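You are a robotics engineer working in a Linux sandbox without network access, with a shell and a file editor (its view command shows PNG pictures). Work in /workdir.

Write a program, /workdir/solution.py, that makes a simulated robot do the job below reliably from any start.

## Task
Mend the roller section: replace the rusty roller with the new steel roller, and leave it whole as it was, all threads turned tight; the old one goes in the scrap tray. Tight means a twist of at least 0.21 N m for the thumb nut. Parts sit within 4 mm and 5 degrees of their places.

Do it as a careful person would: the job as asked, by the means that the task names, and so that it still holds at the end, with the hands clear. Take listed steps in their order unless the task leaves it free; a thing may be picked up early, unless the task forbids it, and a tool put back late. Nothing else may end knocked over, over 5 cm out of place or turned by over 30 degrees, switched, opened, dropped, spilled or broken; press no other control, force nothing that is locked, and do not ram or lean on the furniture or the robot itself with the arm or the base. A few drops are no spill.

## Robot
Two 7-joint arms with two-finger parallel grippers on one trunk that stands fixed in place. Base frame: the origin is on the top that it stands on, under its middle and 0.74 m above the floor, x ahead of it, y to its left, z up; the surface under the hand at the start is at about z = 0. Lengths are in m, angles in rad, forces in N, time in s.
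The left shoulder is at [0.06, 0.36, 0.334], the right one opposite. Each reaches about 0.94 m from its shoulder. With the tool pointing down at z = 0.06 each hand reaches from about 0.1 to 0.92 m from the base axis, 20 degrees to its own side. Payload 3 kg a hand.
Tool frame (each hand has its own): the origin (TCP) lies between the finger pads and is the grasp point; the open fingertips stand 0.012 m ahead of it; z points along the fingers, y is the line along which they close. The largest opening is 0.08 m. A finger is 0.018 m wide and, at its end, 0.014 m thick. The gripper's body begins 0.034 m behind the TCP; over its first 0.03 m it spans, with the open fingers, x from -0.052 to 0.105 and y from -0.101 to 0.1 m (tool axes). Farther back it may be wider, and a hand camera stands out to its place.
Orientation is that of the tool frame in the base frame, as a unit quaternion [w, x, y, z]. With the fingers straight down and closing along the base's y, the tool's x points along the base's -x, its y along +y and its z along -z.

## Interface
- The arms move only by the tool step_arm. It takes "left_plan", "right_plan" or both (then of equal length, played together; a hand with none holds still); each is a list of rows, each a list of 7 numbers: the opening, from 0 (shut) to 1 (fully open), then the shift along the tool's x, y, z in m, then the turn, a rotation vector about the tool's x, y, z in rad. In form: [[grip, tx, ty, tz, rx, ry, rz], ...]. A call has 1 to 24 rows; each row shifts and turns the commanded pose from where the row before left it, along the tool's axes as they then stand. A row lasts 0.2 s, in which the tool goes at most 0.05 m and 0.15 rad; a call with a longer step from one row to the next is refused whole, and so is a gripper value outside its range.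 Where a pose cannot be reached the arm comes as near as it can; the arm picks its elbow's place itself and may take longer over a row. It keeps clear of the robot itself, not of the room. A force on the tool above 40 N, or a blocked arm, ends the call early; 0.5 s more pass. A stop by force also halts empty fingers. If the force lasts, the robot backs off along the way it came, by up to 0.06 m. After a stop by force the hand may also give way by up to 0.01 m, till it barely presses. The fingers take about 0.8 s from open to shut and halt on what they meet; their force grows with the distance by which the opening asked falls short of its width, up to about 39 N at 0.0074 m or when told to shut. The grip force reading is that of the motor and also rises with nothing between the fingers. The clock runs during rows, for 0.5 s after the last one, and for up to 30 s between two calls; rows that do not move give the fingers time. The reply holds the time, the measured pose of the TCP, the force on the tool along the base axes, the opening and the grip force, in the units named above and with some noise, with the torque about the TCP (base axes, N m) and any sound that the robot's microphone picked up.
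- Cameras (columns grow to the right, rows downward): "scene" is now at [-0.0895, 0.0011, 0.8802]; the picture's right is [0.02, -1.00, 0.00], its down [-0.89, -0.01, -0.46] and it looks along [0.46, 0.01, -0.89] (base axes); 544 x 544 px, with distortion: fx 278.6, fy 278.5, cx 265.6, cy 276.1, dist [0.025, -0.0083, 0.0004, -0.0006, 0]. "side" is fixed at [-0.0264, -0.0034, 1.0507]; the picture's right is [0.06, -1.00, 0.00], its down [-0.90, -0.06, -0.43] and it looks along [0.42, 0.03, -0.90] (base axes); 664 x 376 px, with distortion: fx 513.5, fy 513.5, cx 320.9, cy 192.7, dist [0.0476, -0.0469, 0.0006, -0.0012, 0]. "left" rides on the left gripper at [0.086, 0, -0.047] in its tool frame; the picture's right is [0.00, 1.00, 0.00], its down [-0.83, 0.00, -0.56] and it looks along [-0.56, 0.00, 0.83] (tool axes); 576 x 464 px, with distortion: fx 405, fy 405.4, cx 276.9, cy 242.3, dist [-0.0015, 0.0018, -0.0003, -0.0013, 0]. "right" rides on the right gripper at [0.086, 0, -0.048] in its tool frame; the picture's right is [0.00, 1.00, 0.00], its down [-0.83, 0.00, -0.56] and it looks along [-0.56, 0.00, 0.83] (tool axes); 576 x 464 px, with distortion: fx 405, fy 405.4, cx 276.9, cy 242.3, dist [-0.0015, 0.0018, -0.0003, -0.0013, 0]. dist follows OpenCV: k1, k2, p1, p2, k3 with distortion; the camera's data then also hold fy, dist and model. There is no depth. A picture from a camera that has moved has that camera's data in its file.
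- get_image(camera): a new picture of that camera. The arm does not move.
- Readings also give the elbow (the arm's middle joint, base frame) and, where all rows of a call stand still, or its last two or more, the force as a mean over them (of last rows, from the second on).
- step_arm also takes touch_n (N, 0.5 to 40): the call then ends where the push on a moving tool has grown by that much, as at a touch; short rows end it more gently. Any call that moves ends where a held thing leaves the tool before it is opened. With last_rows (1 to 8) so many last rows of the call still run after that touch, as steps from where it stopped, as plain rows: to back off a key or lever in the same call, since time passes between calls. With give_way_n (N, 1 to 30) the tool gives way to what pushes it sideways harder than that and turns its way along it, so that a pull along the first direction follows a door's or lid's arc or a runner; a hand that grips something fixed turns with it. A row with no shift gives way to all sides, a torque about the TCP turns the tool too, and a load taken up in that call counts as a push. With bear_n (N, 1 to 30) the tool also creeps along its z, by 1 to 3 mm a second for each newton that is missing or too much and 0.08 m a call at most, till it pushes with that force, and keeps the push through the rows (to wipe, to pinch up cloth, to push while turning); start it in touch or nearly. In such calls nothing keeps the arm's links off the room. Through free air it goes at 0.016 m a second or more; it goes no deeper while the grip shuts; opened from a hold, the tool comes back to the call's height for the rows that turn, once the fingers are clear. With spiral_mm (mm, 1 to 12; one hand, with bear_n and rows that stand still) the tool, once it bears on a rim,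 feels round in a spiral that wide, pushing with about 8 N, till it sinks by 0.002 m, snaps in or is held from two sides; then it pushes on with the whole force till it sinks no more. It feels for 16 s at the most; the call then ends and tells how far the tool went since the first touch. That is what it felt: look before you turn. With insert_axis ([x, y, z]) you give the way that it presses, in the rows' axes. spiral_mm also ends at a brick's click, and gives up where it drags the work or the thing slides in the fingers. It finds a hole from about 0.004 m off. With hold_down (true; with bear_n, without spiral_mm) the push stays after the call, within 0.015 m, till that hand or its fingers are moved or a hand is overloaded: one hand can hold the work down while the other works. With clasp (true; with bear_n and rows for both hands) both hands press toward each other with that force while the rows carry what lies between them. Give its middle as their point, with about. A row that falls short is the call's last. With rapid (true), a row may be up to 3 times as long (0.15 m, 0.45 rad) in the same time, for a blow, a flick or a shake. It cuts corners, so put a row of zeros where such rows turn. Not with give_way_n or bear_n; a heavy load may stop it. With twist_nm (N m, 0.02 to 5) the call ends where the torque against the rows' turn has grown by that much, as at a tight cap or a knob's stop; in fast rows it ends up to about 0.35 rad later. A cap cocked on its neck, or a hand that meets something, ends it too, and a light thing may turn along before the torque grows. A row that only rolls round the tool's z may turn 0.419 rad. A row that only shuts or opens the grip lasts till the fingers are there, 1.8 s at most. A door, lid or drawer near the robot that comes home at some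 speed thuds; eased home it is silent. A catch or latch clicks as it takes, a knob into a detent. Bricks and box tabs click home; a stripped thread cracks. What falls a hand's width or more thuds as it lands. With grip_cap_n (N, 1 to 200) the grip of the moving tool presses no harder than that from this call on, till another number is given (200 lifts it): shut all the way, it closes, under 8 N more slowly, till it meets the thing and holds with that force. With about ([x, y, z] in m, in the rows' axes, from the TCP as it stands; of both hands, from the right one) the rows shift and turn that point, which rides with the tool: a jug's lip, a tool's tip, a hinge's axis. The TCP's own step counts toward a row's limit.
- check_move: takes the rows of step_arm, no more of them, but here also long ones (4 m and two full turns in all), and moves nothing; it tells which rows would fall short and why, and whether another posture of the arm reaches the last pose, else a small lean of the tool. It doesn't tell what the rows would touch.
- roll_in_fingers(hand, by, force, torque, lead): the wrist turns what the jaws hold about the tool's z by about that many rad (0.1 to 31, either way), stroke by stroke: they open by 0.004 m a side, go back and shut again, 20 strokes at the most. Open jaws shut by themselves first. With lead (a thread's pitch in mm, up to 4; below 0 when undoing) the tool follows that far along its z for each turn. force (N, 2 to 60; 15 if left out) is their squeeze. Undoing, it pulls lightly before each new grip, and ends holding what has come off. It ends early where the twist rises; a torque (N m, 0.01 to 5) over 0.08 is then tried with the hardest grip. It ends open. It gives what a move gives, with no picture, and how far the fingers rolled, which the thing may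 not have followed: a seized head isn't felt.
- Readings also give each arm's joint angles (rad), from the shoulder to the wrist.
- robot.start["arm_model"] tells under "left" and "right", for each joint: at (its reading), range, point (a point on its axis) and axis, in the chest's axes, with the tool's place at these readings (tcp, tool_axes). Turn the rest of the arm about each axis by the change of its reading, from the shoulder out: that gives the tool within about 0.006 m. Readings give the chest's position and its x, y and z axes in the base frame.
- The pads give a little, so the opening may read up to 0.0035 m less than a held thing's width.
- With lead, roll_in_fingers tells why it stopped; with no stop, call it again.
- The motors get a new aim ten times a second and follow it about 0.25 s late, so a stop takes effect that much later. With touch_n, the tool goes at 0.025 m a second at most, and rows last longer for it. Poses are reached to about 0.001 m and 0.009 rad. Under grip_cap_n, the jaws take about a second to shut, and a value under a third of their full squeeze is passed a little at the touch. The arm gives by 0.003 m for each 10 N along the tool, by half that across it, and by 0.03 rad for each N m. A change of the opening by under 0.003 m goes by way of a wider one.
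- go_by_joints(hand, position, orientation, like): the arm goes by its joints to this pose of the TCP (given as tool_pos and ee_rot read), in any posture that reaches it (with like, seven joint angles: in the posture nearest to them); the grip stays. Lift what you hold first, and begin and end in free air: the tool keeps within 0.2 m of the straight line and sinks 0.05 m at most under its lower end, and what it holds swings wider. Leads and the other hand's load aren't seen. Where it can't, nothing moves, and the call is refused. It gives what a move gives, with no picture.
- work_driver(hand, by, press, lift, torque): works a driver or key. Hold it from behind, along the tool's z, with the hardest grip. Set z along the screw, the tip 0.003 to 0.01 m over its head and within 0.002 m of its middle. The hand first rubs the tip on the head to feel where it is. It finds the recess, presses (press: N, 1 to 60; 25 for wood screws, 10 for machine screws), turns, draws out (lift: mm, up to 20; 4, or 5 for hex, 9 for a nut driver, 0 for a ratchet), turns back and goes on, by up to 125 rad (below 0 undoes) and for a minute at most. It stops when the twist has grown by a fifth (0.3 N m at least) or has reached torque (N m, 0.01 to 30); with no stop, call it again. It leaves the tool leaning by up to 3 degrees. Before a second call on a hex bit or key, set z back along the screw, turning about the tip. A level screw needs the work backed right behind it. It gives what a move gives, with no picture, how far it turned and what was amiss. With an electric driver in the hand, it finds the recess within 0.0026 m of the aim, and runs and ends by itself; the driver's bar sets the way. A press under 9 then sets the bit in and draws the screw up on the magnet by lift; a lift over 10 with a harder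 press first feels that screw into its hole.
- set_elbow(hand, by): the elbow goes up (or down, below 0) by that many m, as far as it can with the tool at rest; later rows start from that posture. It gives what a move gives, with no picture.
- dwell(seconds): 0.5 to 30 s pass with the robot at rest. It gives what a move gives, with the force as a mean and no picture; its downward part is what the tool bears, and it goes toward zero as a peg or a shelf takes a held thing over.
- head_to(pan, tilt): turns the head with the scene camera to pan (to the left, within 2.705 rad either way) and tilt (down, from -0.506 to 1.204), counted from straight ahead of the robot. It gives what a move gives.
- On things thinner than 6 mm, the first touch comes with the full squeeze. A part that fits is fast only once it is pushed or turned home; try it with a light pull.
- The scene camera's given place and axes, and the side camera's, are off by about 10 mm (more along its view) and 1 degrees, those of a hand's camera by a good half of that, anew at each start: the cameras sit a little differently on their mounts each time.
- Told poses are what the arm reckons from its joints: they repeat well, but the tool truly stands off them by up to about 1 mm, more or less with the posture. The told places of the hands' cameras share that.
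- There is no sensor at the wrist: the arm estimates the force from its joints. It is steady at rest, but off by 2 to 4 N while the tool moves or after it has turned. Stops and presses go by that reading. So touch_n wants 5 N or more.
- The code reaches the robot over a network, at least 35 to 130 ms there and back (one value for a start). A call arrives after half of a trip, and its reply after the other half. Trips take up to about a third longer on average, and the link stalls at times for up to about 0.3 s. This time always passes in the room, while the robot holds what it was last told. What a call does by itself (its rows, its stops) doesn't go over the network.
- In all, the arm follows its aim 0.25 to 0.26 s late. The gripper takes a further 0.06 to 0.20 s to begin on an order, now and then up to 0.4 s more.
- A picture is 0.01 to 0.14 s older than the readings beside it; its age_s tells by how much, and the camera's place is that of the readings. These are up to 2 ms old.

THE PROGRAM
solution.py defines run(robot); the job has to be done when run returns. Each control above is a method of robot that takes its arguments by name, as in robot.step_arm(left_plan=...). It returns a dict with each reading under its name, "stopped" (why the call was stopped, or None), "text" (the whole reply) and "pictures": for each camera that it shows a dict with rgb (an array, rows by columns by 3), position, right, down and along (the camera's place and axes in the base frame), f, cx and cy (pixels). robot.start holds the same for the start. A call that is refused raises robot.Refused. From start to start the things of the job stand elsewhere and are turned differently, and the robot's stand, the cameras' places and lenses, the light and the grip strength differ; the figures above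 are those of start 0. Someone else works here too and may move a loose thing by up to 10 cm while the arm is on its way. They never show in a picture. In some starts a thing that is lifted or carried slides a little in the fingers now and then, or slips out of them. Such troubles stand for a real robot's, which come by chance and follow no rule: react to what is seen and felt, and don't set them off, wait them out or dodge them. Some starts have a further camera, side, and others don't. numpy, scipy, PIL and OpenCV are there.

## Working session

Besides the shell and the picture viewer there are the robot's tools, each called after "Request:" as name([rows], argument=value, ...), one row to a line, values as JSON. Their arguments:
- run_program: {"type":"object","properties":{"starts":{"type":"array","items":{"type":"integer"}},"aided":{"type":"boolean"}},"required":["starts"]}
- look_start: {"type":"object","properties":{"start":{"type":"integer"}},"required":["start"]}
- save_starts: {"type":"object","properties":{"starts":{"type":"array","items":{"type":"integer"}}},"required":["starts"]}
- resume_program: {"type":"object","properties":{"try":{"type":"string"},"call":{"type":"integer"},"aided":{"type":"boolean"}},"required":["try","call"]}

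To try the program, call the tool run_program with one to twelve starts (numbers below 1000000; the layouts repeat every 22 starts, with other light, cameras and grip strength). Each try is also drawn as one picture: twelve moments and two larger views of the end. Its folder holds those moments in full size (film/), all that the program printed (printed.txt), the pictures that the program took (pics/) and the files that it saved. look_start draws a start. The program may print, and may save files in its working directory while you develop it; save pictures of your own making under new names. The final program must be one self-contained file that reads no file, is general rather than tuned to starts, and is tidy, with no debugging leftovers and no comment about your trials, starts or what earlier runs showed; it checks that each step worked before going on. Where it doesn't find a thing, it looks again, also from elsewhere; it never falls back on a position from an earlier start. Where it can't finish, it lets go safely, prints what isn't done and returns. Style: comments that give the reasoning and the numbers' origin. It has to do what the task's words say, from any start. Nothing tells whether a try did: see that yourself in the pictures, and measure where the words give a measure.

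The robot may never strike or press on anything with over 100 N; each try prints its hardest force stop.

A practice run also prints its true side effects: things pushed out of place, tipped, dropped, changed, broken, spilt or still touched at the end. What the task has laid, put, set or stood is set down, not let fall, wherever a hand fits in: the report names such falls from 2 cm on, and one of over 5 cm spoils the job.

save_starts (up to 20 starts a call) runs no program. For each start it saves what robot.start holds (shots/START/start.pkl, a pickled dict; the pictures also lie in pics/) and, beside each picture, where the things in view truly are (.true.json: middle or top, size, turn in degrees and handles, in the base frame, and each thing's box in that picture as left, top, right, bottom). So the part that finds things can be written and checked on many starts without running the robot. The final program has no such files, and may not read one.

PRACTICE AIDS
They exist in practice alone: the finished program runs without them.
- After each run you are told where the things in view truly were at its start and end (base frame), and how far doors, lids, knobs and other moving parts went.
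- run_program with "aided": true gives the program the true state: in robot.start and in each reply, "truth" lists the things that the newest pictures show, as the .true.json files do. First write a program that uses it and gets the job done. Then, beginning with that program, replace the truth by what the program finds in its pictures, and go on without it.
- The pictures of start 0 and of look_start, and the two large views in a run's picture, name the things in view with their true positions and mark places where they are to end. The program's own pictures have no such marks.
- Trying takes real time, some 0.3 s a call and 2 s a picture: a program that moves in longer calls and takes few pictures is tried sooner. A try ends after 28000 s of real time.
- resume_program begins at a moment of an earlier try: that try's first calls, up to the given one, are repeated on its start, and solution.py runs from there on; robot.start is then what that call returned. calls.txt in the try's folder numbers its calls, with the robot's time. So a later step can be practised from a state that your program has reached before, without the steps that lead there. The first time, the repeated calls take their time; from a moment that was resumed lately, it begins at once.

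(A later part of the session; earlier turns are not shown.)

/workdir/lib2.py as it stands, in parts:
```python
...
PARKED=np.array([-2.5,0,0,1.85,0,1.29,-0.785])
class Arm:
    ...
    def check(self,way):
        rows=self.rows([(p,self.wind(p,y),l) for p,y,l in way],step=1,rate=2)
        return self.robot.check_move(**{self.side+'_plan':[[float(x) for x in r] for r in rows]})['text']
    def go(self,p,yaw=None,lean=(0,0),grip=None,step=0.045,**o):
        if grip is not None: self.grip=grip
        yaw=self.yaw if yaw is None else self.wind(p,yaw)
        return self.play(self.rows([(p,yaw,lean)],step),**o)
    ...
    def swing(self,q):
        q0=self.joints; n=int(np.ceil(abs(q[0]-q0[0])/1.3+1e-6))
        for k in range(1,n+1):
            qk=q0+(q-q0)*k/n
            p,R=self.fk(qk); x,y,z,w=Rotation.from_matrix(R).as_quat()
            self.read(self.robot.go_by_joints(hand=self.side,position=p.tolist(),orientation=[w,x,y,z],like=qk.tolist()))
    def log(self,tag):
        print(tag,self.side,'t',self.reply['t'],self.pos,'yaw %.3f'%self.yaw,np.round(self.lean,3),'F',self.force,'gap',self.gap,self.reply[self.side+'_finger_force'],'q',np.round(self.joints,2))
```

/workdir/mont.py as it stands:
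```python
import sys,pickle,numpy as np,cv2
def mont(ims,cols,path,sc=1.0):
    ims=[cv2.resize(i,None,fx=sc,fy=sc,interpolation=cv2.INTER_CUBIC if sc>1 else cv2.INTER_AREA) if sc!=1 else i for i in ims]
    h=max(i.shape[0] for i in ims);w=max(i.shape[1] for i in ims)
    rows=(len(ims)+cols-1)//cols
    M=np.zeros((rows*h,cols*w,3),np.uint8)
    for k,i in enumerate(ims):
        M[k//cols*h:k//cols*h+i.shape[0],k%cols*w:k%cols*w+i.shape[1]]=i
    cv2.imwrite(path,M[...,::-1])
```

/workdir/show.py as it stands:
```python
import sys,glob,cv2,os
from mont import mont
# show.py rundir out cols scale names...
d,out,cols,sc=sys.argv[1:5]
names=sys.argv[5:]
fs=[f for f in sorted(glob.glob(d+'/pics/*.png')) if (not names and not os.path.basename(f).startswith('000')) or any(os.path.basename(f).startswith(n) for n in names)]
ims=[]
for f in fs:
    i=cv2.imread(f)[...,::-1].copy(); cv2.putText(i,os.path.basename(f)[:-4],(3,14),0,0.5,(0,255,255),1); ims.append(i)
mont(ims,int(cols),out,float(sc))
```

Request:
run_program(starts=[1,4,13,11], aided=true)

```text
start 1: the program ran to its end; ended at 75 s after 48 calls; force stops 0; side effects: none; picture: runs/011_start1/film.png
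truly, at the start (base frame, m): roller section frame middle [0.283, -0.036, 0.039], turned -94.0 degrees; steel roller middle [0.171, -0.028, 0.045], turned -94.0 degrees; steel roller middle [0.202, 0.291, 0.028], turned -104.0 degrees; steel roller middle [0.321, -0.039, 0.045], turned -94.0 degrees; steel roller middle [0.396, -0.044, 0.045], turned -94.0 degrees; yellow keeper bar middle [0.292, 0.078, 0.057], turned -94.0 degrees; yellow keeper bar middle [0.275, -0.15, 0.057], turned -94.0 degrees; thumb nut middle [0.292, 0.078, 0.072], turned -94.0 degrees; thumb nut middle [0.275, -0.15, 0.072], turned -94.0 degrees; rusty roller middle [0.246, -0.033, 0.045], turned -94.0 degrees; scrap tray top [0.265, -0.365, 0.004], turned -90.0 degrees; leaflet middle [0.582, -0.101, 0.133], turned -87.0 degrees; scrap tray middle [0.265, -0.365, 0.02], turned -90.0 degrees; tool box lid middle [0.689, 0.42, 0.167], turned to -0.0 degrees (shut 0.0, open 105.0); safety goggles middle [0.68, -0.57, 0.037], turned -65.0 degrees
truly, at the end (base frame, m): roller section frame middle [0.283, -0.036, 0.039], turned -94.0 degrees; steel roller middle [0.171, -0.028, 0.045], turned -94.0 degrees; steel roller middle [0.202, 0.291, 0.028], turned -104.0 degrees; steel roller middle [0.321, -0.039, 0.045], turned -94.0 degrees; steel roller middle [0.396, -0.044, 0.045], turned -94.0 degrees; yellow keeper bar middle [0.292, 0.078, 0.057], turned -94.0 degrees; yellow keeper bar middle [0.275, -0.15, 0.057], turned -94.0 degrees; thumb nut middle [0.292, 0.078, 0.072], turned -94.0 degrees; thumb nut middle [0.275, -0.15, 0.072], turned -94.0 degrees; rusty roller middle [0.246, -0.033, 0.045], turned -94.0 degrees; scrap tray top [0.265, -0.365, 0.004], turned -90.0 degrees
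truly, parts that move: tool box lid turns from 0 (shut) to 105 (open) degrees: -0 at the start, -0 to -0 on the way, -0 at the end
.004] F [-1.5 -2.7  2.6] gap 0.08 0.1 q [-1.17  0.   -1.34  1.85  0.    1.29 -0.79]
parked right t 16.8 [-0.3915 -0.6963  0.4166] yaw -1.715 [ 0.003 -0.   ] F [ 1.5 -2.6  1. ] gap 0.08 0.0 q [-2.24  0.   -0.26  1.85 -0.    1.29 -0.78]
{'name': 'scrap tray', 'top': [0.265, -0.365, 0.004], 'size': [0.284, 0.114], 'yaw': -90.0}
ready right t 37.0 [0.3782 0.1034 0.4166] yaw 1.755 [-0.003 -0.   ] F [1.8 0.8 1. ] gap 0.08 0.0 q [-0.1   0.    1.07  1.85  0.    1.29 -0.79]
over frame right t 39.2 [ 0.2835 -0.0362  0.1995] yaw 1.323 [ 0.005 -0.004] F [1.4 1.5 3.2] gap 0.08 0.0 q [ 0.04 -0.4   0.99  2.7   0.51  0.73 -0.73]
0.03 0 right hand would fall short: row 2, 3 (row 2: the arm would meet the other arm; short by 0.041 m and 0.0 rad; no clear posture reaches the last pose from here; it does wi
0.03 0.15 right hand would fall short: row 3 (row 3: the arm would meet the robot's body; short by 0.078 m and 0.0 rad; no clear posture reaches the last pose from here; it does wi
0.03 0.3 right hand would fall short: row 3 (row 3: the arm would meet the robot's body; short by 0.067 m and 0.0 rad; no clear posture reaches the last pose from here; it does wi
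0.05 0 right hand would fall short: row 2, 3 (row 2: the arm would meet the other arm; short by 0.021 m and 0.0 rad; no clear posture reaches the last pose from here; it does wi
0.05 0.15 right hand would fall short: row 3 (row 3: the arm would meet the robot's body; short by 0.076 m and 0.0 rad; no clear posture reaches the last pose from here; it does wi
0.05 0.3 right hand would fall short: row 3 (row 3: the arm would meet the robot's body; short by 0.061 m and 0.0 rad; no clear posture reaches the last pose from here; it does wi
ready left t 55.5 [ 0.3369 -0.1303  0.4166] yaw -1.845 [0. 0.] F [-0.2  0.1 -1. ] gap 0.08 0.1 q [ 0.58  0.    0.48  1.85  0.    1.29 -0.79]
over frame left t 57.3 [ 0.2825 -0.0359  0.1995] yaw -1.568 [ 0.    -0.003] F [-0.6  0.4 -0.3] gap 0.08 0.1 q [ 0.57 -0.08  0.49  2.53  0.06  0.67 -0.55]
0.03 0 every row is in reach
0.03 0.15 every row is in reach
0.03 0.3 every row is in reach
0.05 0 every row is in reach
0.05 0.15 every row is in reach
0.05 0.3 every row is in reach
way left t 59.5 [ 0.2649 -0.2349  0.1372] yaw -1.571 [0.003 0.   ] F [-0.3  1.1 -0.3] gap 0.08 0.1 q [ 0.81  0.55  0.46  1.9  -0.33  0.77 -0.12]
way left t 60.8 [ 0.2645 -0.3357  0.1273] yaw -1.572 [-0.003  0.003] F [-1.5  0.9 -0.5] gap 0.08 0.0 q [ 0.97  0.83  0.41  1.42 -0.37  0.96 -0.09]

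start 4: the program ran to its end; ended at 86 s after 55 calls; force stops 0; side effects: none; picture: runs/011_start4/film.png
truly, at the start (base frame, m): roller section frame middle [0.276, 0.13, 0.039], turned -81.0 degrees; steel roller middle [0.165, 0.113, 0.045], turned -81.0 degrees; steel roller middle [0.256, 0.428, 0.028], turned -56.0 degrees; steel roller middle [0.313, 0.136, 0.045], turned -81.0 degrees; steel roller middle [0.387, 0.147, 0.045], turned -81.0 degrees; yellow keeper bar middle [0.259, 0.243, 0.057], turned -81.0 degrees; yellow keeper bar middle [0.293, 0.017, 0.057], turned -81.0 degrees; thumb nut middle [0.259, 0.243, 0.072], turned -81.0 degrees; thumb nut middle [0.293, 0.017, 0.072], turned -81.0 degrees; rusty roller middle [0.239, 0.124, 0.045], turned -81.0 degrees; scrap tray top [0.265, -0.215, 0.004], turned -90.0 degrees; leaflet middle [0.64, 0.072, 0.133], turned -74.0 degrees; tool box lid middle [0.689, 0.57, 0.167], turned to -0.0 degrees (shut 0.0, open 105.0); roller cradle middle [0.256, 0.428, 0.01], turned -56.0 degrees; tool box middle [0.69, 0.57, 0.062], turned -92.0 degrees
truly, at the end (base frame, m): roller section frame middle [0.276, 0.13, 0.039], turned -81.0 degrees; steel roller middle [0.165, 0.113, 0.045], turned -81.0 degrees; steel roller middle [0.256, 0.428, 0.028], turned -56.0 degrees; steel roller middle [0.313, 0.136, 0.045], turned -81.0 degrees; steel roller middle [0.387, 0.147, 0.045], turned -81.0 degrees; yellow keeper bar middle [0.259, 0.243, 0.057], turned -81.0 degrees; yellow keeper bar middle [0.293, 0.017, 0.057], turned -81.0 degrees; thumb nut middle [0.259, 0.243, 0.072], turned -81.0 degrees; thumb nut middle [0.293, 0.017, 0.072], turned -81.0 degrees; rusty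 roller middle [0.239, 0.124, 0.045], turned -81.0 degrees; scrap tray top [0.265, -0.215, 0.004], turned -90.0 degrees
truly, parts that move: tool box lid turns from 0 (shut) to 105 (open) degrees: -0 at the start, -0 to -0 on the way, -0 at the end
parked left t 6.8 [-0.3912  0.6969  0.4166] yaw 1.714 [-0.004 -0.002] F [-1.4  0.8  0.1] gap 0.0801 0.1 q [-2.32  0.   -0.18  1.85 -0.    1.29 -0.78]
parked right t 16.8 [-0.3903 -0.6963  0.4164] yaw -1.714 [-0.003 -0.005] F [ 3.2 -3.7  0.5] gap 0.0801 0.1 q [-1.78 -0.   -0.72  1.85  0.    1.29 -0.79]
{'name': 'scrap tray', 'top': [0.265, -0.215, 0.004], 'size': [0.284, 0.114], 'yaw': -90.0}
ready right t 37.1 [0.2867 0.1542 0.4166] yaw 1.943 [0. 0.] F [-0.6  3.1  1.3] gap 0.0801 0.1 q [ 0.27 -0.    0.88  1.85  0.    1.29 -0.79]
over frame right t 39.5 [0.2771 0.1306 0.2002] yaw 2.161 [ 0.004 -0.   ] F [-1.5  2.9  0.8] gap 0.0801 0.0 q [ 0.33  0.22  0.83  2.25 -0.24  0.76 -0.84]
0.03 0 every row is in reach
0.03 0.15 right hand would fall short: row 2, 3 (row 2: the arm is stretched; short by 0.022 m and 0.0 rad; no clear posture reaches the last pose from here; it does with the tool 
0.03 0.3 right hand would fall short: row 2, 3 (row 2: the arm is stretched; short by 0.06 m and 0.0 rad; no clear posture reaches the last pose from here; it does with the tool t
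0.05 0 every row is in reach
0.05 0.15 every row is in reach
0.05 0.3 right hand would fall short: row 2, 3 (row 2: the arm is stretched; short by 0.04 m and 0.0 rad; no clear posture reaches the last pose from here; it does with the tool t
way right t 41.9 [0.3274 0.32   0.14  ] yaw 2.161 [-0.004  0.005] F [-0.8  3.4  0.5] gap 0.0801 0.1 q [ 0.77  0.89  0.6   1.37 -0.53  1.04 -0.7 ]
way right t 44.4 [0.2729 0.4031 0.1316] yaw 2.165 [-0.    -0.004] F [ 0.5  2.7 -0.5] gap 0.0801 0.1 q [ 0.86  1.36  1.13  0.83 -1.11  1.4  -0.57]
ready left t 66.2 [ 0.4448 -0.0506  0.4164] yaw -1.596 [-0.004  0.001] F [-2.9 -1.5 -1. ] gap 0.0801 0.0 q [-0.24  0.    1.06  1.85 -0.    1.29 -0.78]
over frame left t 68.5 [0.2762 0.1315 0.2003] yaw -1.582 [-0.004 -0.004] F [-1.3 -1.9 -2.4] gap 0.0801 0.1 q [ 0.15 -0.66  0.79  2.93  0.64  0.82 -1.22]
0.03 0 every row is in reach
0.03 0.15 every row is in reach
0.03 0.3 every row is in reach
0.05 0 every row is in reach
0.05 0.15 every row is in reach
0.05 0.3 every row is in reach
way left t 71.5 [ 0.2665 -0.0863  0.137 ] yaw -1.568 [0.01  0.004] F [-3.  -0.9 -1.3] gap 0.0801 0.1 q [-0.96 -0.35  2.13  2.4   0.53  0.63 -0.81]
way left t 72.9 [ 0.2651 -0.1841  0.1269] yaw -1.562 [0.001 0.004] F [-1.1 -0.5 -2. ] gap 0.0801 0.1 q [-1.12 -0.59  2.31  2.07  0.63  0.77 -0.77]

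start 13: the program ran to its end; ended at 74 s after 48 calls; force stops 0; side effects: none; picture: runs/011_start13/film.png
truly, at the start (base frame, m): roller section frame middle [0.362, 0.07, 0.039], turned -88.0 degrees; steel roller middle [0.25, 0.065, 0.045], turned -88.0 degrees; steel roller middle [0.22, 0.329, 0.028], turned -125.0 degrees; steel roller middle [0.399, 0.072, 0.045], turned -88.0 degrees; steel roller middle [0.474, 0.075, 0.045], turned -88.0 degrees; yellow keeper bar middle [0.357, 0.184, 0.057], turned -88.0 degrees; yellow keeper bar middle [0.367, -0.044, 0.057], turned -88.0 degrees; thumb nut middle [0.357, 0.184, 0.072], turned -88.0 degrees; thumb nut middle [0.367, -0.044, 0.072], turned -88.0 degrees; rusty roller middle [0.324, 0.069, 0.045], turned -88.0 degrees; scrap tray top [0.265, -0.265, 0.004], turned -90.0 degrees; tool box lid middle [0.689, 0.52, 0.167], turned to -0.0 degrees (shut 0.0, open 105.0); leaflet middle [0.696, 0.02, 0.133], turned -88.0 degrees; tool box middle [0.69, 0.52, 0.062], turned -92.0 degrees; safety goggles middle [0.68, -0.47, 0.037], turned -65.0 degrees
truly, at the end (base frame, m): roller section frame middle [0.362, 0.07, 0.039], turned -88.0 degrees; steel roller middle [0.25, 0.065, 0.045], turned -88.0 degrees; steel roller middle [0.22, 0.329, 0.028], turned -125.0 degrees; steel roller middle [0.399, 0.072, 0.045], turned -88.0 degrees; steel roller middle [0.474, 0.075, 0.045], turned -88.0 degrees; yellow keeper bar middle [0.357, 0.184, 0.057], turned -88.0 degrees; yellow keeper bar middle [0.367, -0.044, 0.057], turned -88.0 degrees; thumb nut middle [0.357, 0.184, 0.072], turned -88.0 degrees; thumb nut middle [0.367, -0.044, 0.072], turned -88.0 degrees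; rusty roller middle [0.324, 0.069, 0.045], turned -88.0 degrees; scrap tray top [0.265, -0.265, 0.004], turned -90.0 degrees
truly, parts that move: tool box lid turns from 0 (shut) to 105 (open) degrees: -0 at the start, -0 to -0 on the way, -0 at the end
  0.6967  0.4163] yaw 1.715 [-0.001 -0.002] F [-0.4 -0.4 -1.6] gap 0.0801 0.1 q [-1.85 -0.   -0.65  1.85 -0.    1.29 -0.78]
parked right t 17.3 [-0.3913 -0.6967  0.4163] yaw -1.708 [ 0.001 -0.002] F [ 2.  -0.1 -1.2] gap 0.0801 0.2 q [-1.79  0.   -0.71  1.85  0.    1.29 -0.79]
{'name': 'scrap tray', 'top': [0.265, -0.265, 0.004], 'size': [0.284, 0.114], 'yaw': -90.0}
ready right t 35.1 [0.3828 0.1007 0.4163] yaw 1.739 [ 0.002 -0.004] F [-0.3 -0.7  2.3] gap 0.0801 0.0 q [ 0.16 -0.    0.8   1.85  0.    1.29 -0.78]
over frame right t 37.1 [0.3621 0.0691 0.2005] yaw 0.965 [0. 0.] F [-0.2 -0.3  2.6] gap 0.0801 0.0 q [ 0.22  0.16  0.74  2.29 -0.16  0.74  0.11]
0.03 0 right hand would fall short: row 1, 2, 3 (row 1: the arm would meet the other arm; short by 0.004 m and 0.0 rad; no clear posture reaches the last pose from here)
0.03 0.15 right hand would fall short: row 2, 3 (row 2: the arm would meet the other arm; short by 0.094 m and 0.0 rad; no clear posture reaches the last pose from here)
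0.03 0.3 right hand would fall short: row 2, 3 (row 2: the arm would meet the robot's body; short by 0.092 m and 0.0 rad; no clear posture reaches the last pose from here; it does
0.05 0 right hand would fall short: row 2, 3 (row 2: the arm would meet the other arm; short by 0.087 m and 0.0 rad; no clear posture reaches the last pose from here)
0.05 0.15 right hand would fall short: row 2, 3 (row 2: the arm would meet the other arm; short by 0.074 m and 0.0 rad; no clear posture reaches the last pose from here)
0.05 0.3 right hand would fall short: row 2, 3 (row 2: the arm would meet the robot's body; short by 0.073 m and 0.0 rad; no clear posture reaches the last pose from here)
ready left t 57.3 [ 0.4658 -0.0295  0.4164] yaw -1.548 [-0.006 -0.   ] F [ 0.4 -1.3  0.2] gap 0.0801 0.1 q [ 0.02 -0.    0.75  1.85 -0.    1.29 -0.78]
over frame left t 59.8 [0.3612 0.0698 0.1999] yaw -1.576 [0.007 0.001] F [0.7 1.1 0.3] gap 0.0801 0.1 q [ 0.09 -0.21  0.7   2.64  0.22  0.68 -0.97]
0.03 0 every row is in reach
0.03 0.15 every row is in reach
0.03 0.3 every row is in reach
0.05 0 every row is in reach
0.05 0.15 every row is in reach
0.05 0.3 every row is in reach
way left t 62.1 [ 0.2661 -0.1355  0.1374] yaw -1.571 [-0.001 -0.001] F [-1.8 -0.5  0.5] gap 0.0801 0.1 q [ 0.41  0.38  0.75  2.26 -0.44  0.65 -0.09]
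way left t 63.3 [ 0.2656 -0.2351  0.1271] yaw -1.568 [0.001 0.001] F [-0.1  0.9 -0.7] gap 0.0801 0.0 q [ 0.62  0.64  0.67  1.88 -0.54  0.81  0.01]

start 11: the program ran to its end; ended at 76 s after 47 calls; force stops 0; side effects: none; picture: runs/011_start11/film.png
truly, at the start (base frame, m): roller section frame middle [0.309, -0.143, 0.039], turned -97.0 degrees; steel roller middle [0.197, -0.131, 0.045], turned -97.0 degrees; steel roller middle [0.176, 0.14, 0.028], turned -95.0 degrees; steel roller middle [0.346, -0.148, 0.045], turned -97.0 degrees; steel roller middle [0.421, -0.156, 0.045], turned -97.0 degrees; yellow keeper bar middle [0.322, -0.03, 0.057], turned -97.0 degrees; yellow keeper bar middle [0.296, -0.257, 0.057], turned -97.0 degrees; thumb nut middle [0.322, -0.03, 0.072], turned -97.0 degrees; thumb nut middle [0.296, -0.257, 0.072], turned -97.0 degrees; rusty roller middle [0.272, -0.139, 0.045], turned -97.0 degrees; scrap tray top [0.265, -0.465, 0.004], turned -90.0 degrees; scrap tray middle [0.265, -0.465, 0.02], turned -90.0 degrees; leaflet middle [0.655, -0.273, 0.133], turned -83.0 degrees; safety goggles middle [0.68, -0.67, 0.037], turned -65.0 degrees
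truly, at the end (base frame, m): roller section frame middle [0.309, -0.143, 0.039], turned -97.0 degrees; steel roller middle [0.197, -0.131, 0.045], turned -97.0 degrees; steel roller middle [0.176, 0.14, 0.028], turned -95.0 degrees; steel roller middle [0.346, -0.148, 0.045], turned -97.0 degrees; steel roller middle [0.421, -0.156, 0.045], turned -97.0 degrees; yellow keeper bar middle [0.322, -0.03, 0.057], turned -97.0 degrees; yellow keeper bar middle [0.296, -0.257, 0.057], turned -97.0 degrees; thumb nut middle [0.322, -0.03, 0.072], turned -97.0 degrees; thumb nut middle [0.296, -0.257, 0.072], turned -97.0 degrees; rusty roller middle [0.272, -0.139, 0.045], turned -97.0 degrees; scrap tray top [0.265, -0.465, 0.004], turned -90.0 degrees
truly, parts that move: tool box lid turns from 0 (shut) to 105 (open) degrees: -0 at the start, -0 to -0 on the way, -0 at the end
[-0.3908  0.6973  0.4165] yaw 1.714 [-0.006 -0.   ] F [-0.4  4.1  0.1] gap 0.08 0.0 q [-1.79 -0.   -0.71  1.85 -0.    1.29 -0.78]
parked right t 14.2 [-0.3904 -0.6967  0.4166] yaw -1.711 [0.002 0.001] F [ 6.   5.8 -2.3] gap 0.08 0.1 q [-2.27  0.   -0.22  1.85 -0.    1.29 -0.79]
{'name': 'scrap tray', 'top': [0.265, -0.465, 0.004], 'size': [0.284, 0.114], 'yaw': -90.0}
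ready right t 34.5 [0.4844 0.0096 0.4164] yaw 1.497 [-0.003  0.   ] F [-5.1 -6.9 -1. ] gap 0.08 0.0 q [-0.27  0.    0.99  1.85 -0.    1.29 -0.78]
over frame right t 36.8 [ 0.3103 -0.1436  0.1993] yaw 1.490 [ 0.005 -0.006] F [-3.2 -6.9  1.1] gap 0.08 0.1 q [ 0.05 -0.58  0.77  2.89  0.58  0.77 -1.19]
0.03 0 every row is in reach
0.03 0.15 every row is in reach
0.03 0.3 every row is in reach
0.05 0 every row is in reach
0.05 0.15 every row is in reach
0.05 0.3 every row is in reach
way right t 39.1 [0.1649 0.0108 0.1409] yaw 1.482 [0.002 0.004] F [-5.  -5.2  1.3] gap 0.08 0.0 q [ 0.02 -0.34  1.39  2.74  0.64  0.57 -0.64]
way right t 40.5 [0.1737 0.1102 0.1308] yaw 1.485 [0.    0.008] F [-5.2 -7.   1. ] gap 0.08 0.1 q [-0.64 -0.42  2.03  2.41  0.65  0.65 -0.61]
ready left t 61.8 [ 0.3101 -0.144   0.4166] yaw -1.892 [0.002 0.001] F [ 3.9 -3.3 -3.6] gap 0.08 0.1 q [ 0.24  0.    0.87  1.85 -0.    1.3  -0.78]
over frame left t 63.4 [ 0.3089 -0.1442  0.2004] yaw -1.579 [-0.    -0.006] F [ 6.2 -2.9 -2.7] gap 0.08 0.1 q [ 0.36  0.29  0.77  2.15 -0.28  0.79 -0.27]
0.03 0 left hand would fall short: row 2, 3 (row 2: the arm would meet the other arm; short by 0.034 m and 0.0 rad; no clear posture reaches the last pose from here)
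0.03 0.15 left hand would fall short: row 2, 3 (row 2: the arm would meet the other arm; short by 0.042 m and 0.0 rad; no clear posture reaches the last pose from here)
0.03 0.3 left hand would fall short: row 2, 3 (row 2: the arm is stretched; short by 0.033 m and 0.0 rad; no clear posture reaches the last pose from here)
0.05 0 left hand would fall short: row 2, 3 (row 2: the arm would meet the other arm; short by 0.034 m and 0.0 rad; no clear posture reaches the last pose from here; it does wit
0.05 0.15 left hand would fall short: row 2, 3 (row 2: the arm would meet the other arm; short by 0.022 m and 0.0 rad; no clear posture reaches the last pose from here; it does wit
0.05 0.3 left hand would fall short: row 2, 3 (row 2: the arm is stretched; short by 0.013 m and 0.0 rad; no clear posture reaches the last pose from here; it does with the tool t
```

```bash
cd /workdir; grep -h 'it does' runs/011_start{1,13,11}/printed.txt | cut -c1-20,150-400 | head -12
sed -i 's/^PARKED=.*/PARKED=np.array([-2.5,0.4,0,1.5,0,1.24,-0.785])/' lib2.py
cat > dbg.py <<'E'
import builtins
_LOG=open('log.txt','w',buffering=1)
def print(*a,**k): builtins.print(*a,file=_LOG,**k)
E
cat > ex10.py <<'E'
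def run(robot):
    A={s:Arm(robot,s) for s in ('left','right')}
    for a in A.values():
        a.go([a.pos[0],a.pos[1],0.4]); a.swing(PARKED); a.log('parked')
    robot.head_to(pan=0,tilt=1.1); robot.get_image(camera='scene')
    R={1:(0.202,0.291,-104),13:(0.22,0.329,-125)}
    a=A['right']; b=A['left']
    q=PARKED.copy(); q[0]=1.2; a.swing(q); a.log('ready')
    a.go([0.3,0.0,0.2],1.3); a.log('over')
    for q1 in (-2.0,-2.8):
      q=PARKED.copy(); q[0]=q1; b.swing(q); b.log('idle')
      for L,(x,y,yaw) in R.items():
        p=np.array([x,y,0.028]); psi=np.radians(yaw)+np.pi
        d=np.array([np.cos(psi),np.sin(psi),0])
        for off in (0.03,0.05,0.07,0.085):
          out=[]
          for ly in (0,0.2,-0.2):
            for lx in (0,0.2,0.35,0.5):
              g=p-off*d+[0,0,0.003]; l=(a.sign*lx,ly)
              way=[(g-0.1*d+[0.05,0,0.08],psi,l),(g+[0.02,0,0.04],psi,l),(g,psi,l)]
              t=a.check(way)
              import re
              m=re.search(r'row (\d): the arm (.*?); short by ([\d.]+)',t)
              out.append('ok      ' if 'every' in t else '%s%s%s%s'%(m.group(1),'B' if 'body' in m.group(2) else 'O' if 'other' in m.group(2) else 'S',m.group(3)[1:],'n' if 'no clear' in t else 'p') if m else t)
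            out.append('|')
          print(q1,L,off,' '.join(out))
E
cat lib2.py dbg.py ex10.py > solution.py; python3 show.py runs/011_start1 v/a.png 4 0.7
```

```text
0.03 0 right hand wot pose from here; it does wi
0.03 0.15 right handlast pose from here; it does wi
0.03 0.3 right hand ast pose from here; it does wi
0.05 0 right hand wot pose from here; it does wi
0.05 0.15 right handlast pose from here; it does wi
0.05 0.3 right hand ast pose from here; it does wi
0.03 0.3 right hand e last pose from here; it does
0.05 0 left hand wou pose from here; it does wit
0.05 0.15 left hand ast pose from here; it does wit
0.05 0.3 left hand w here; it does with the tool t
```

Request:
run_program(starts=[1], aided=true)

```text
start 1: the program ran to its end; ended at 51 s after 207 calls; force stops 0; side effects: none; picture: runs/012_start1/film.png
truly, at the start (base frame, m): roller section frame middle [0.283, -0.036, 0.039], turned -94.0 degrees; steel roller middle [0.171, -0.028, 0.045], turned -94.0 degrees; steel roller middle [0.202, 0.291, 0.028], turned -104.0 degrees; steel roller middle [0.321, -0.039, 0.045], turned -94.0 degrees; steel roller middle [0.396, -0.044, 0.045], turned -94.0 degrees; yellow keeper bar middle [0.292, 0.078, 0.057], turned -94.0 degrees; yellow keeper bar middle [0.275, -0.15, 0.057], turned -94.0 degrees; thumb nut middle [0.292, 0.078, 0.072], turned -94.0 degrees; thumb nut middle [0.275, -0.15, 0.072], turned -94.0 degrees; rusty roller middle [0.246, -0.033, 0.045], turned -94.0 degrees; scrap tray top [0.265, -0.365, 0.004], turned -90.0 degrees; leaflet middle [0.582, -0.101, 0.133], turned -87.0 degrees; scrap tray middle [0.265, -0.365, 0.02], turned -90.0 degrees; tool box lid middle [0.689, 0.42, 0.167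], turned to -0.0 degrees (shut 0.0, open 105.0); safety goggles middle [0.68, -0.57, 0.037], turned -65.0 degrees
truly, at the end (base frame, m): roller section frame middle [0.283, -0.036, 0.039], turned -94.0 degrees; steel roller middle [0.171, -0.028, 0.045], turned -94.0 degrees; steel roller middle [0.202, 0.291, 0.028], turned -104.0 degrees; steel roller middle [0.321, -0.039, 0.045], turned -94.0 degrees; steel roller middle [0.396, -0.044, 0.045], turned -94.0 degrees; yellow keeper bar middle [0.292, 0.078, 0.057], turned -94.0 degrees; yellow keeper bar middle [0.275, -0.15, 0.057], turned -94.0 degrees; thumb nut middle [0.292, 0.078, 0.072], turned -94.0 degrees; thumb nut middle [0.275, -0.15, 0.072], turned -94.0 degrees; rusty roller middle [0.246, -0.033, 0.045], turned -94.0 degrees; scrap tray top [0.265, -0.365, 0.004], turned -90.0 degrees; leaflet middle [0.582, -0.101, 0.133], turned -87.0 degrees; roller cradle middle [0.202, 0.291, 0.01], turned -104.0 degrees; scrap tray middle [0.265, -0.365, 0.02], turned -90.0 degrees
truly, parts that move: tool box lid turns from 0 (shut) to 105 (open) degrees: -0 at the start, -0 to -0 on the way, -0 at the end
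```

```bash
cd /workdir; cat runs/012_start1/log.txt
```

```text
parked left t 9.5 [-0.4822  0.7642  0.3415] yaw 1.714 [ 0.    -0.003] F [-1.6 -3.   3.7] gap 0.08 0.1 q [-2.48  0.39 -0.03  1.5   0.01  1.24 -0.79]
parked right t 17.6 [-0.4818 -0.766   0.3398] yaw -1.711 [-0.003  0.   ] F [ 1.  -3.7  1.3] gap 0.08 0.0 q [-2.48  0.4  -0.02  1.5   0.01  1.24 -0.79]
ready right t 28.7 [0.3053 0.271  0.3404] yaw 1.979 [ 0.002 -0.004] F [2.  0.7 1.4] gap 0.08 0.1 q [ 1.21  0.4  -0.01  1.51  0.    1.24 -0.78]
over right t 31.4 [0.3023 0.0006 0.2007] yaw 1.305 [0.001 0.006] F [0.2 0.  2. ] gap 0.08 0.1 q [ 1.07 -0.12 -0.09  2.59 -0.02  0.68 -0.31]
idle left t 33.0 [-0.2192  0.9769  0.3414] yaw 1.211 [-0.003 -0.002] F [-1.4 -2.7  2.3] gap 0.08 0.0 q [-1.97  0.4  -0.04  1.5   0.01  1.24 -0.79]
-2.0 1 0.03 2B.028n 2B.015n 3B.044n 3B.015n | 2B.037n 2B.023n 2B.01n 3B.031n | 2B.019n 2B.006n 3B.027n ok       |
-2.0 1 0.05 2B.012n 3B.042n 3B.011n ok       | 2B.02n 2B.009n 3B.036n 3B.007n | 3B.045n 3B.01n ok       ok       |
-2.0 1 0.07 3B.014n ok       ok       ok       | 2B.004n 3B.021n ok       ok       | ok       ok       ok       ok       |
-2.0 1 0.085 ok       ok       ok       ok       | 3B.004n ok       ok       ok       | ok       ok       ok       ok       |
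-2.0 13 0.03 1B.008n 2B.071n 2B.042n 3B.042n | 1B.012n 2B.077n 2B.042n 3B.031n | 1B.005n 2B.073n 2B.048n 2B.016n |
-2.0 13 0.05 2B.097n 2B.07n 2B.042n 2B.013n | 1B.007n 2B.077n 2B.048n 2B.003n | 2B.094n 2B.067n 2B.043n 2B.018n |
-2.0 13 0.07 2B.088n 2B.065n 2B.04n 2B.013n | 2B.095n 2B.073n 2B.048n 2B.015n | 2B.082n 2B.06n 2B.037n 2B.013n |
-2.0 13 0.085 2B.077n 2B.06n 2B.039n 2B.012n | 2B.085n 2B.065n 2B.046n 2B.019n | 2B.07n 2B.052n 2B.033n 2B.009n |
idle left t 42.9 [-0.5774  0.5861  0.3408] yaw 2.014 [-0.004 -0.002] F [-3.  -1.7  3.3] gap 0.08 0.0 q [-2.74  0.39 -0.07  1.51  0.03  1.24 -0.8 ]
-2.8 1 0.03 2B.028n 2B.015n 3B.044n 3B.015n | 2O.038n 2B.023n 2B.01n 3B.031n | 2B.019n 2B.006n 3B.027n ok       |
-2.8 1 0.05 2B.012n 3B.042n 3B.011n ok       | 2O.023n 2B.009n 3B.036n 3B.007n | 3B.045n 3B.01n ok       ok       |
-2.8 1 0.07 3B.014n ok       ok       ok       | 2O.004n 3B.021n ok       ok       | ok       ok       ok       ok       |
-2.8 1 0.085 ok       ok       ok       ok       | 3B.004n ok       ok       ok       | ok       ok       ok       ok       |
-2.8 13 0.03 1B.008n 2B.071n 2B.042n 3B.042n | 1B.012n 2B.077n 2B.042n 3B.031n | 1B.005n 2B.073n 2B.048n 2B.016n |
-2.8 13 0.05 2B.097n 2B.07n 2B.042n 2B.013n | 1B.007n 2B.077n 2B.048n 2B.003n | 2B.094n 2B.067n 2B.043n 2B.018n |
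-2.8 13 0.07 2B.088n 2B.065n 2B.04n 2B.013n | 2B.095n 2B.073n 2B.048n 2B.015n | 2B.082n 2B.06n 2B.037n 2B.013n |
-2.8 13 0.085 2B.077n 2B.06n 2B.039n 2B.012n | 2B.085n 2B.065n 2B.046n 2B.019n | 2B.07n 2B.052n 2B.033n 2B.009n |
```

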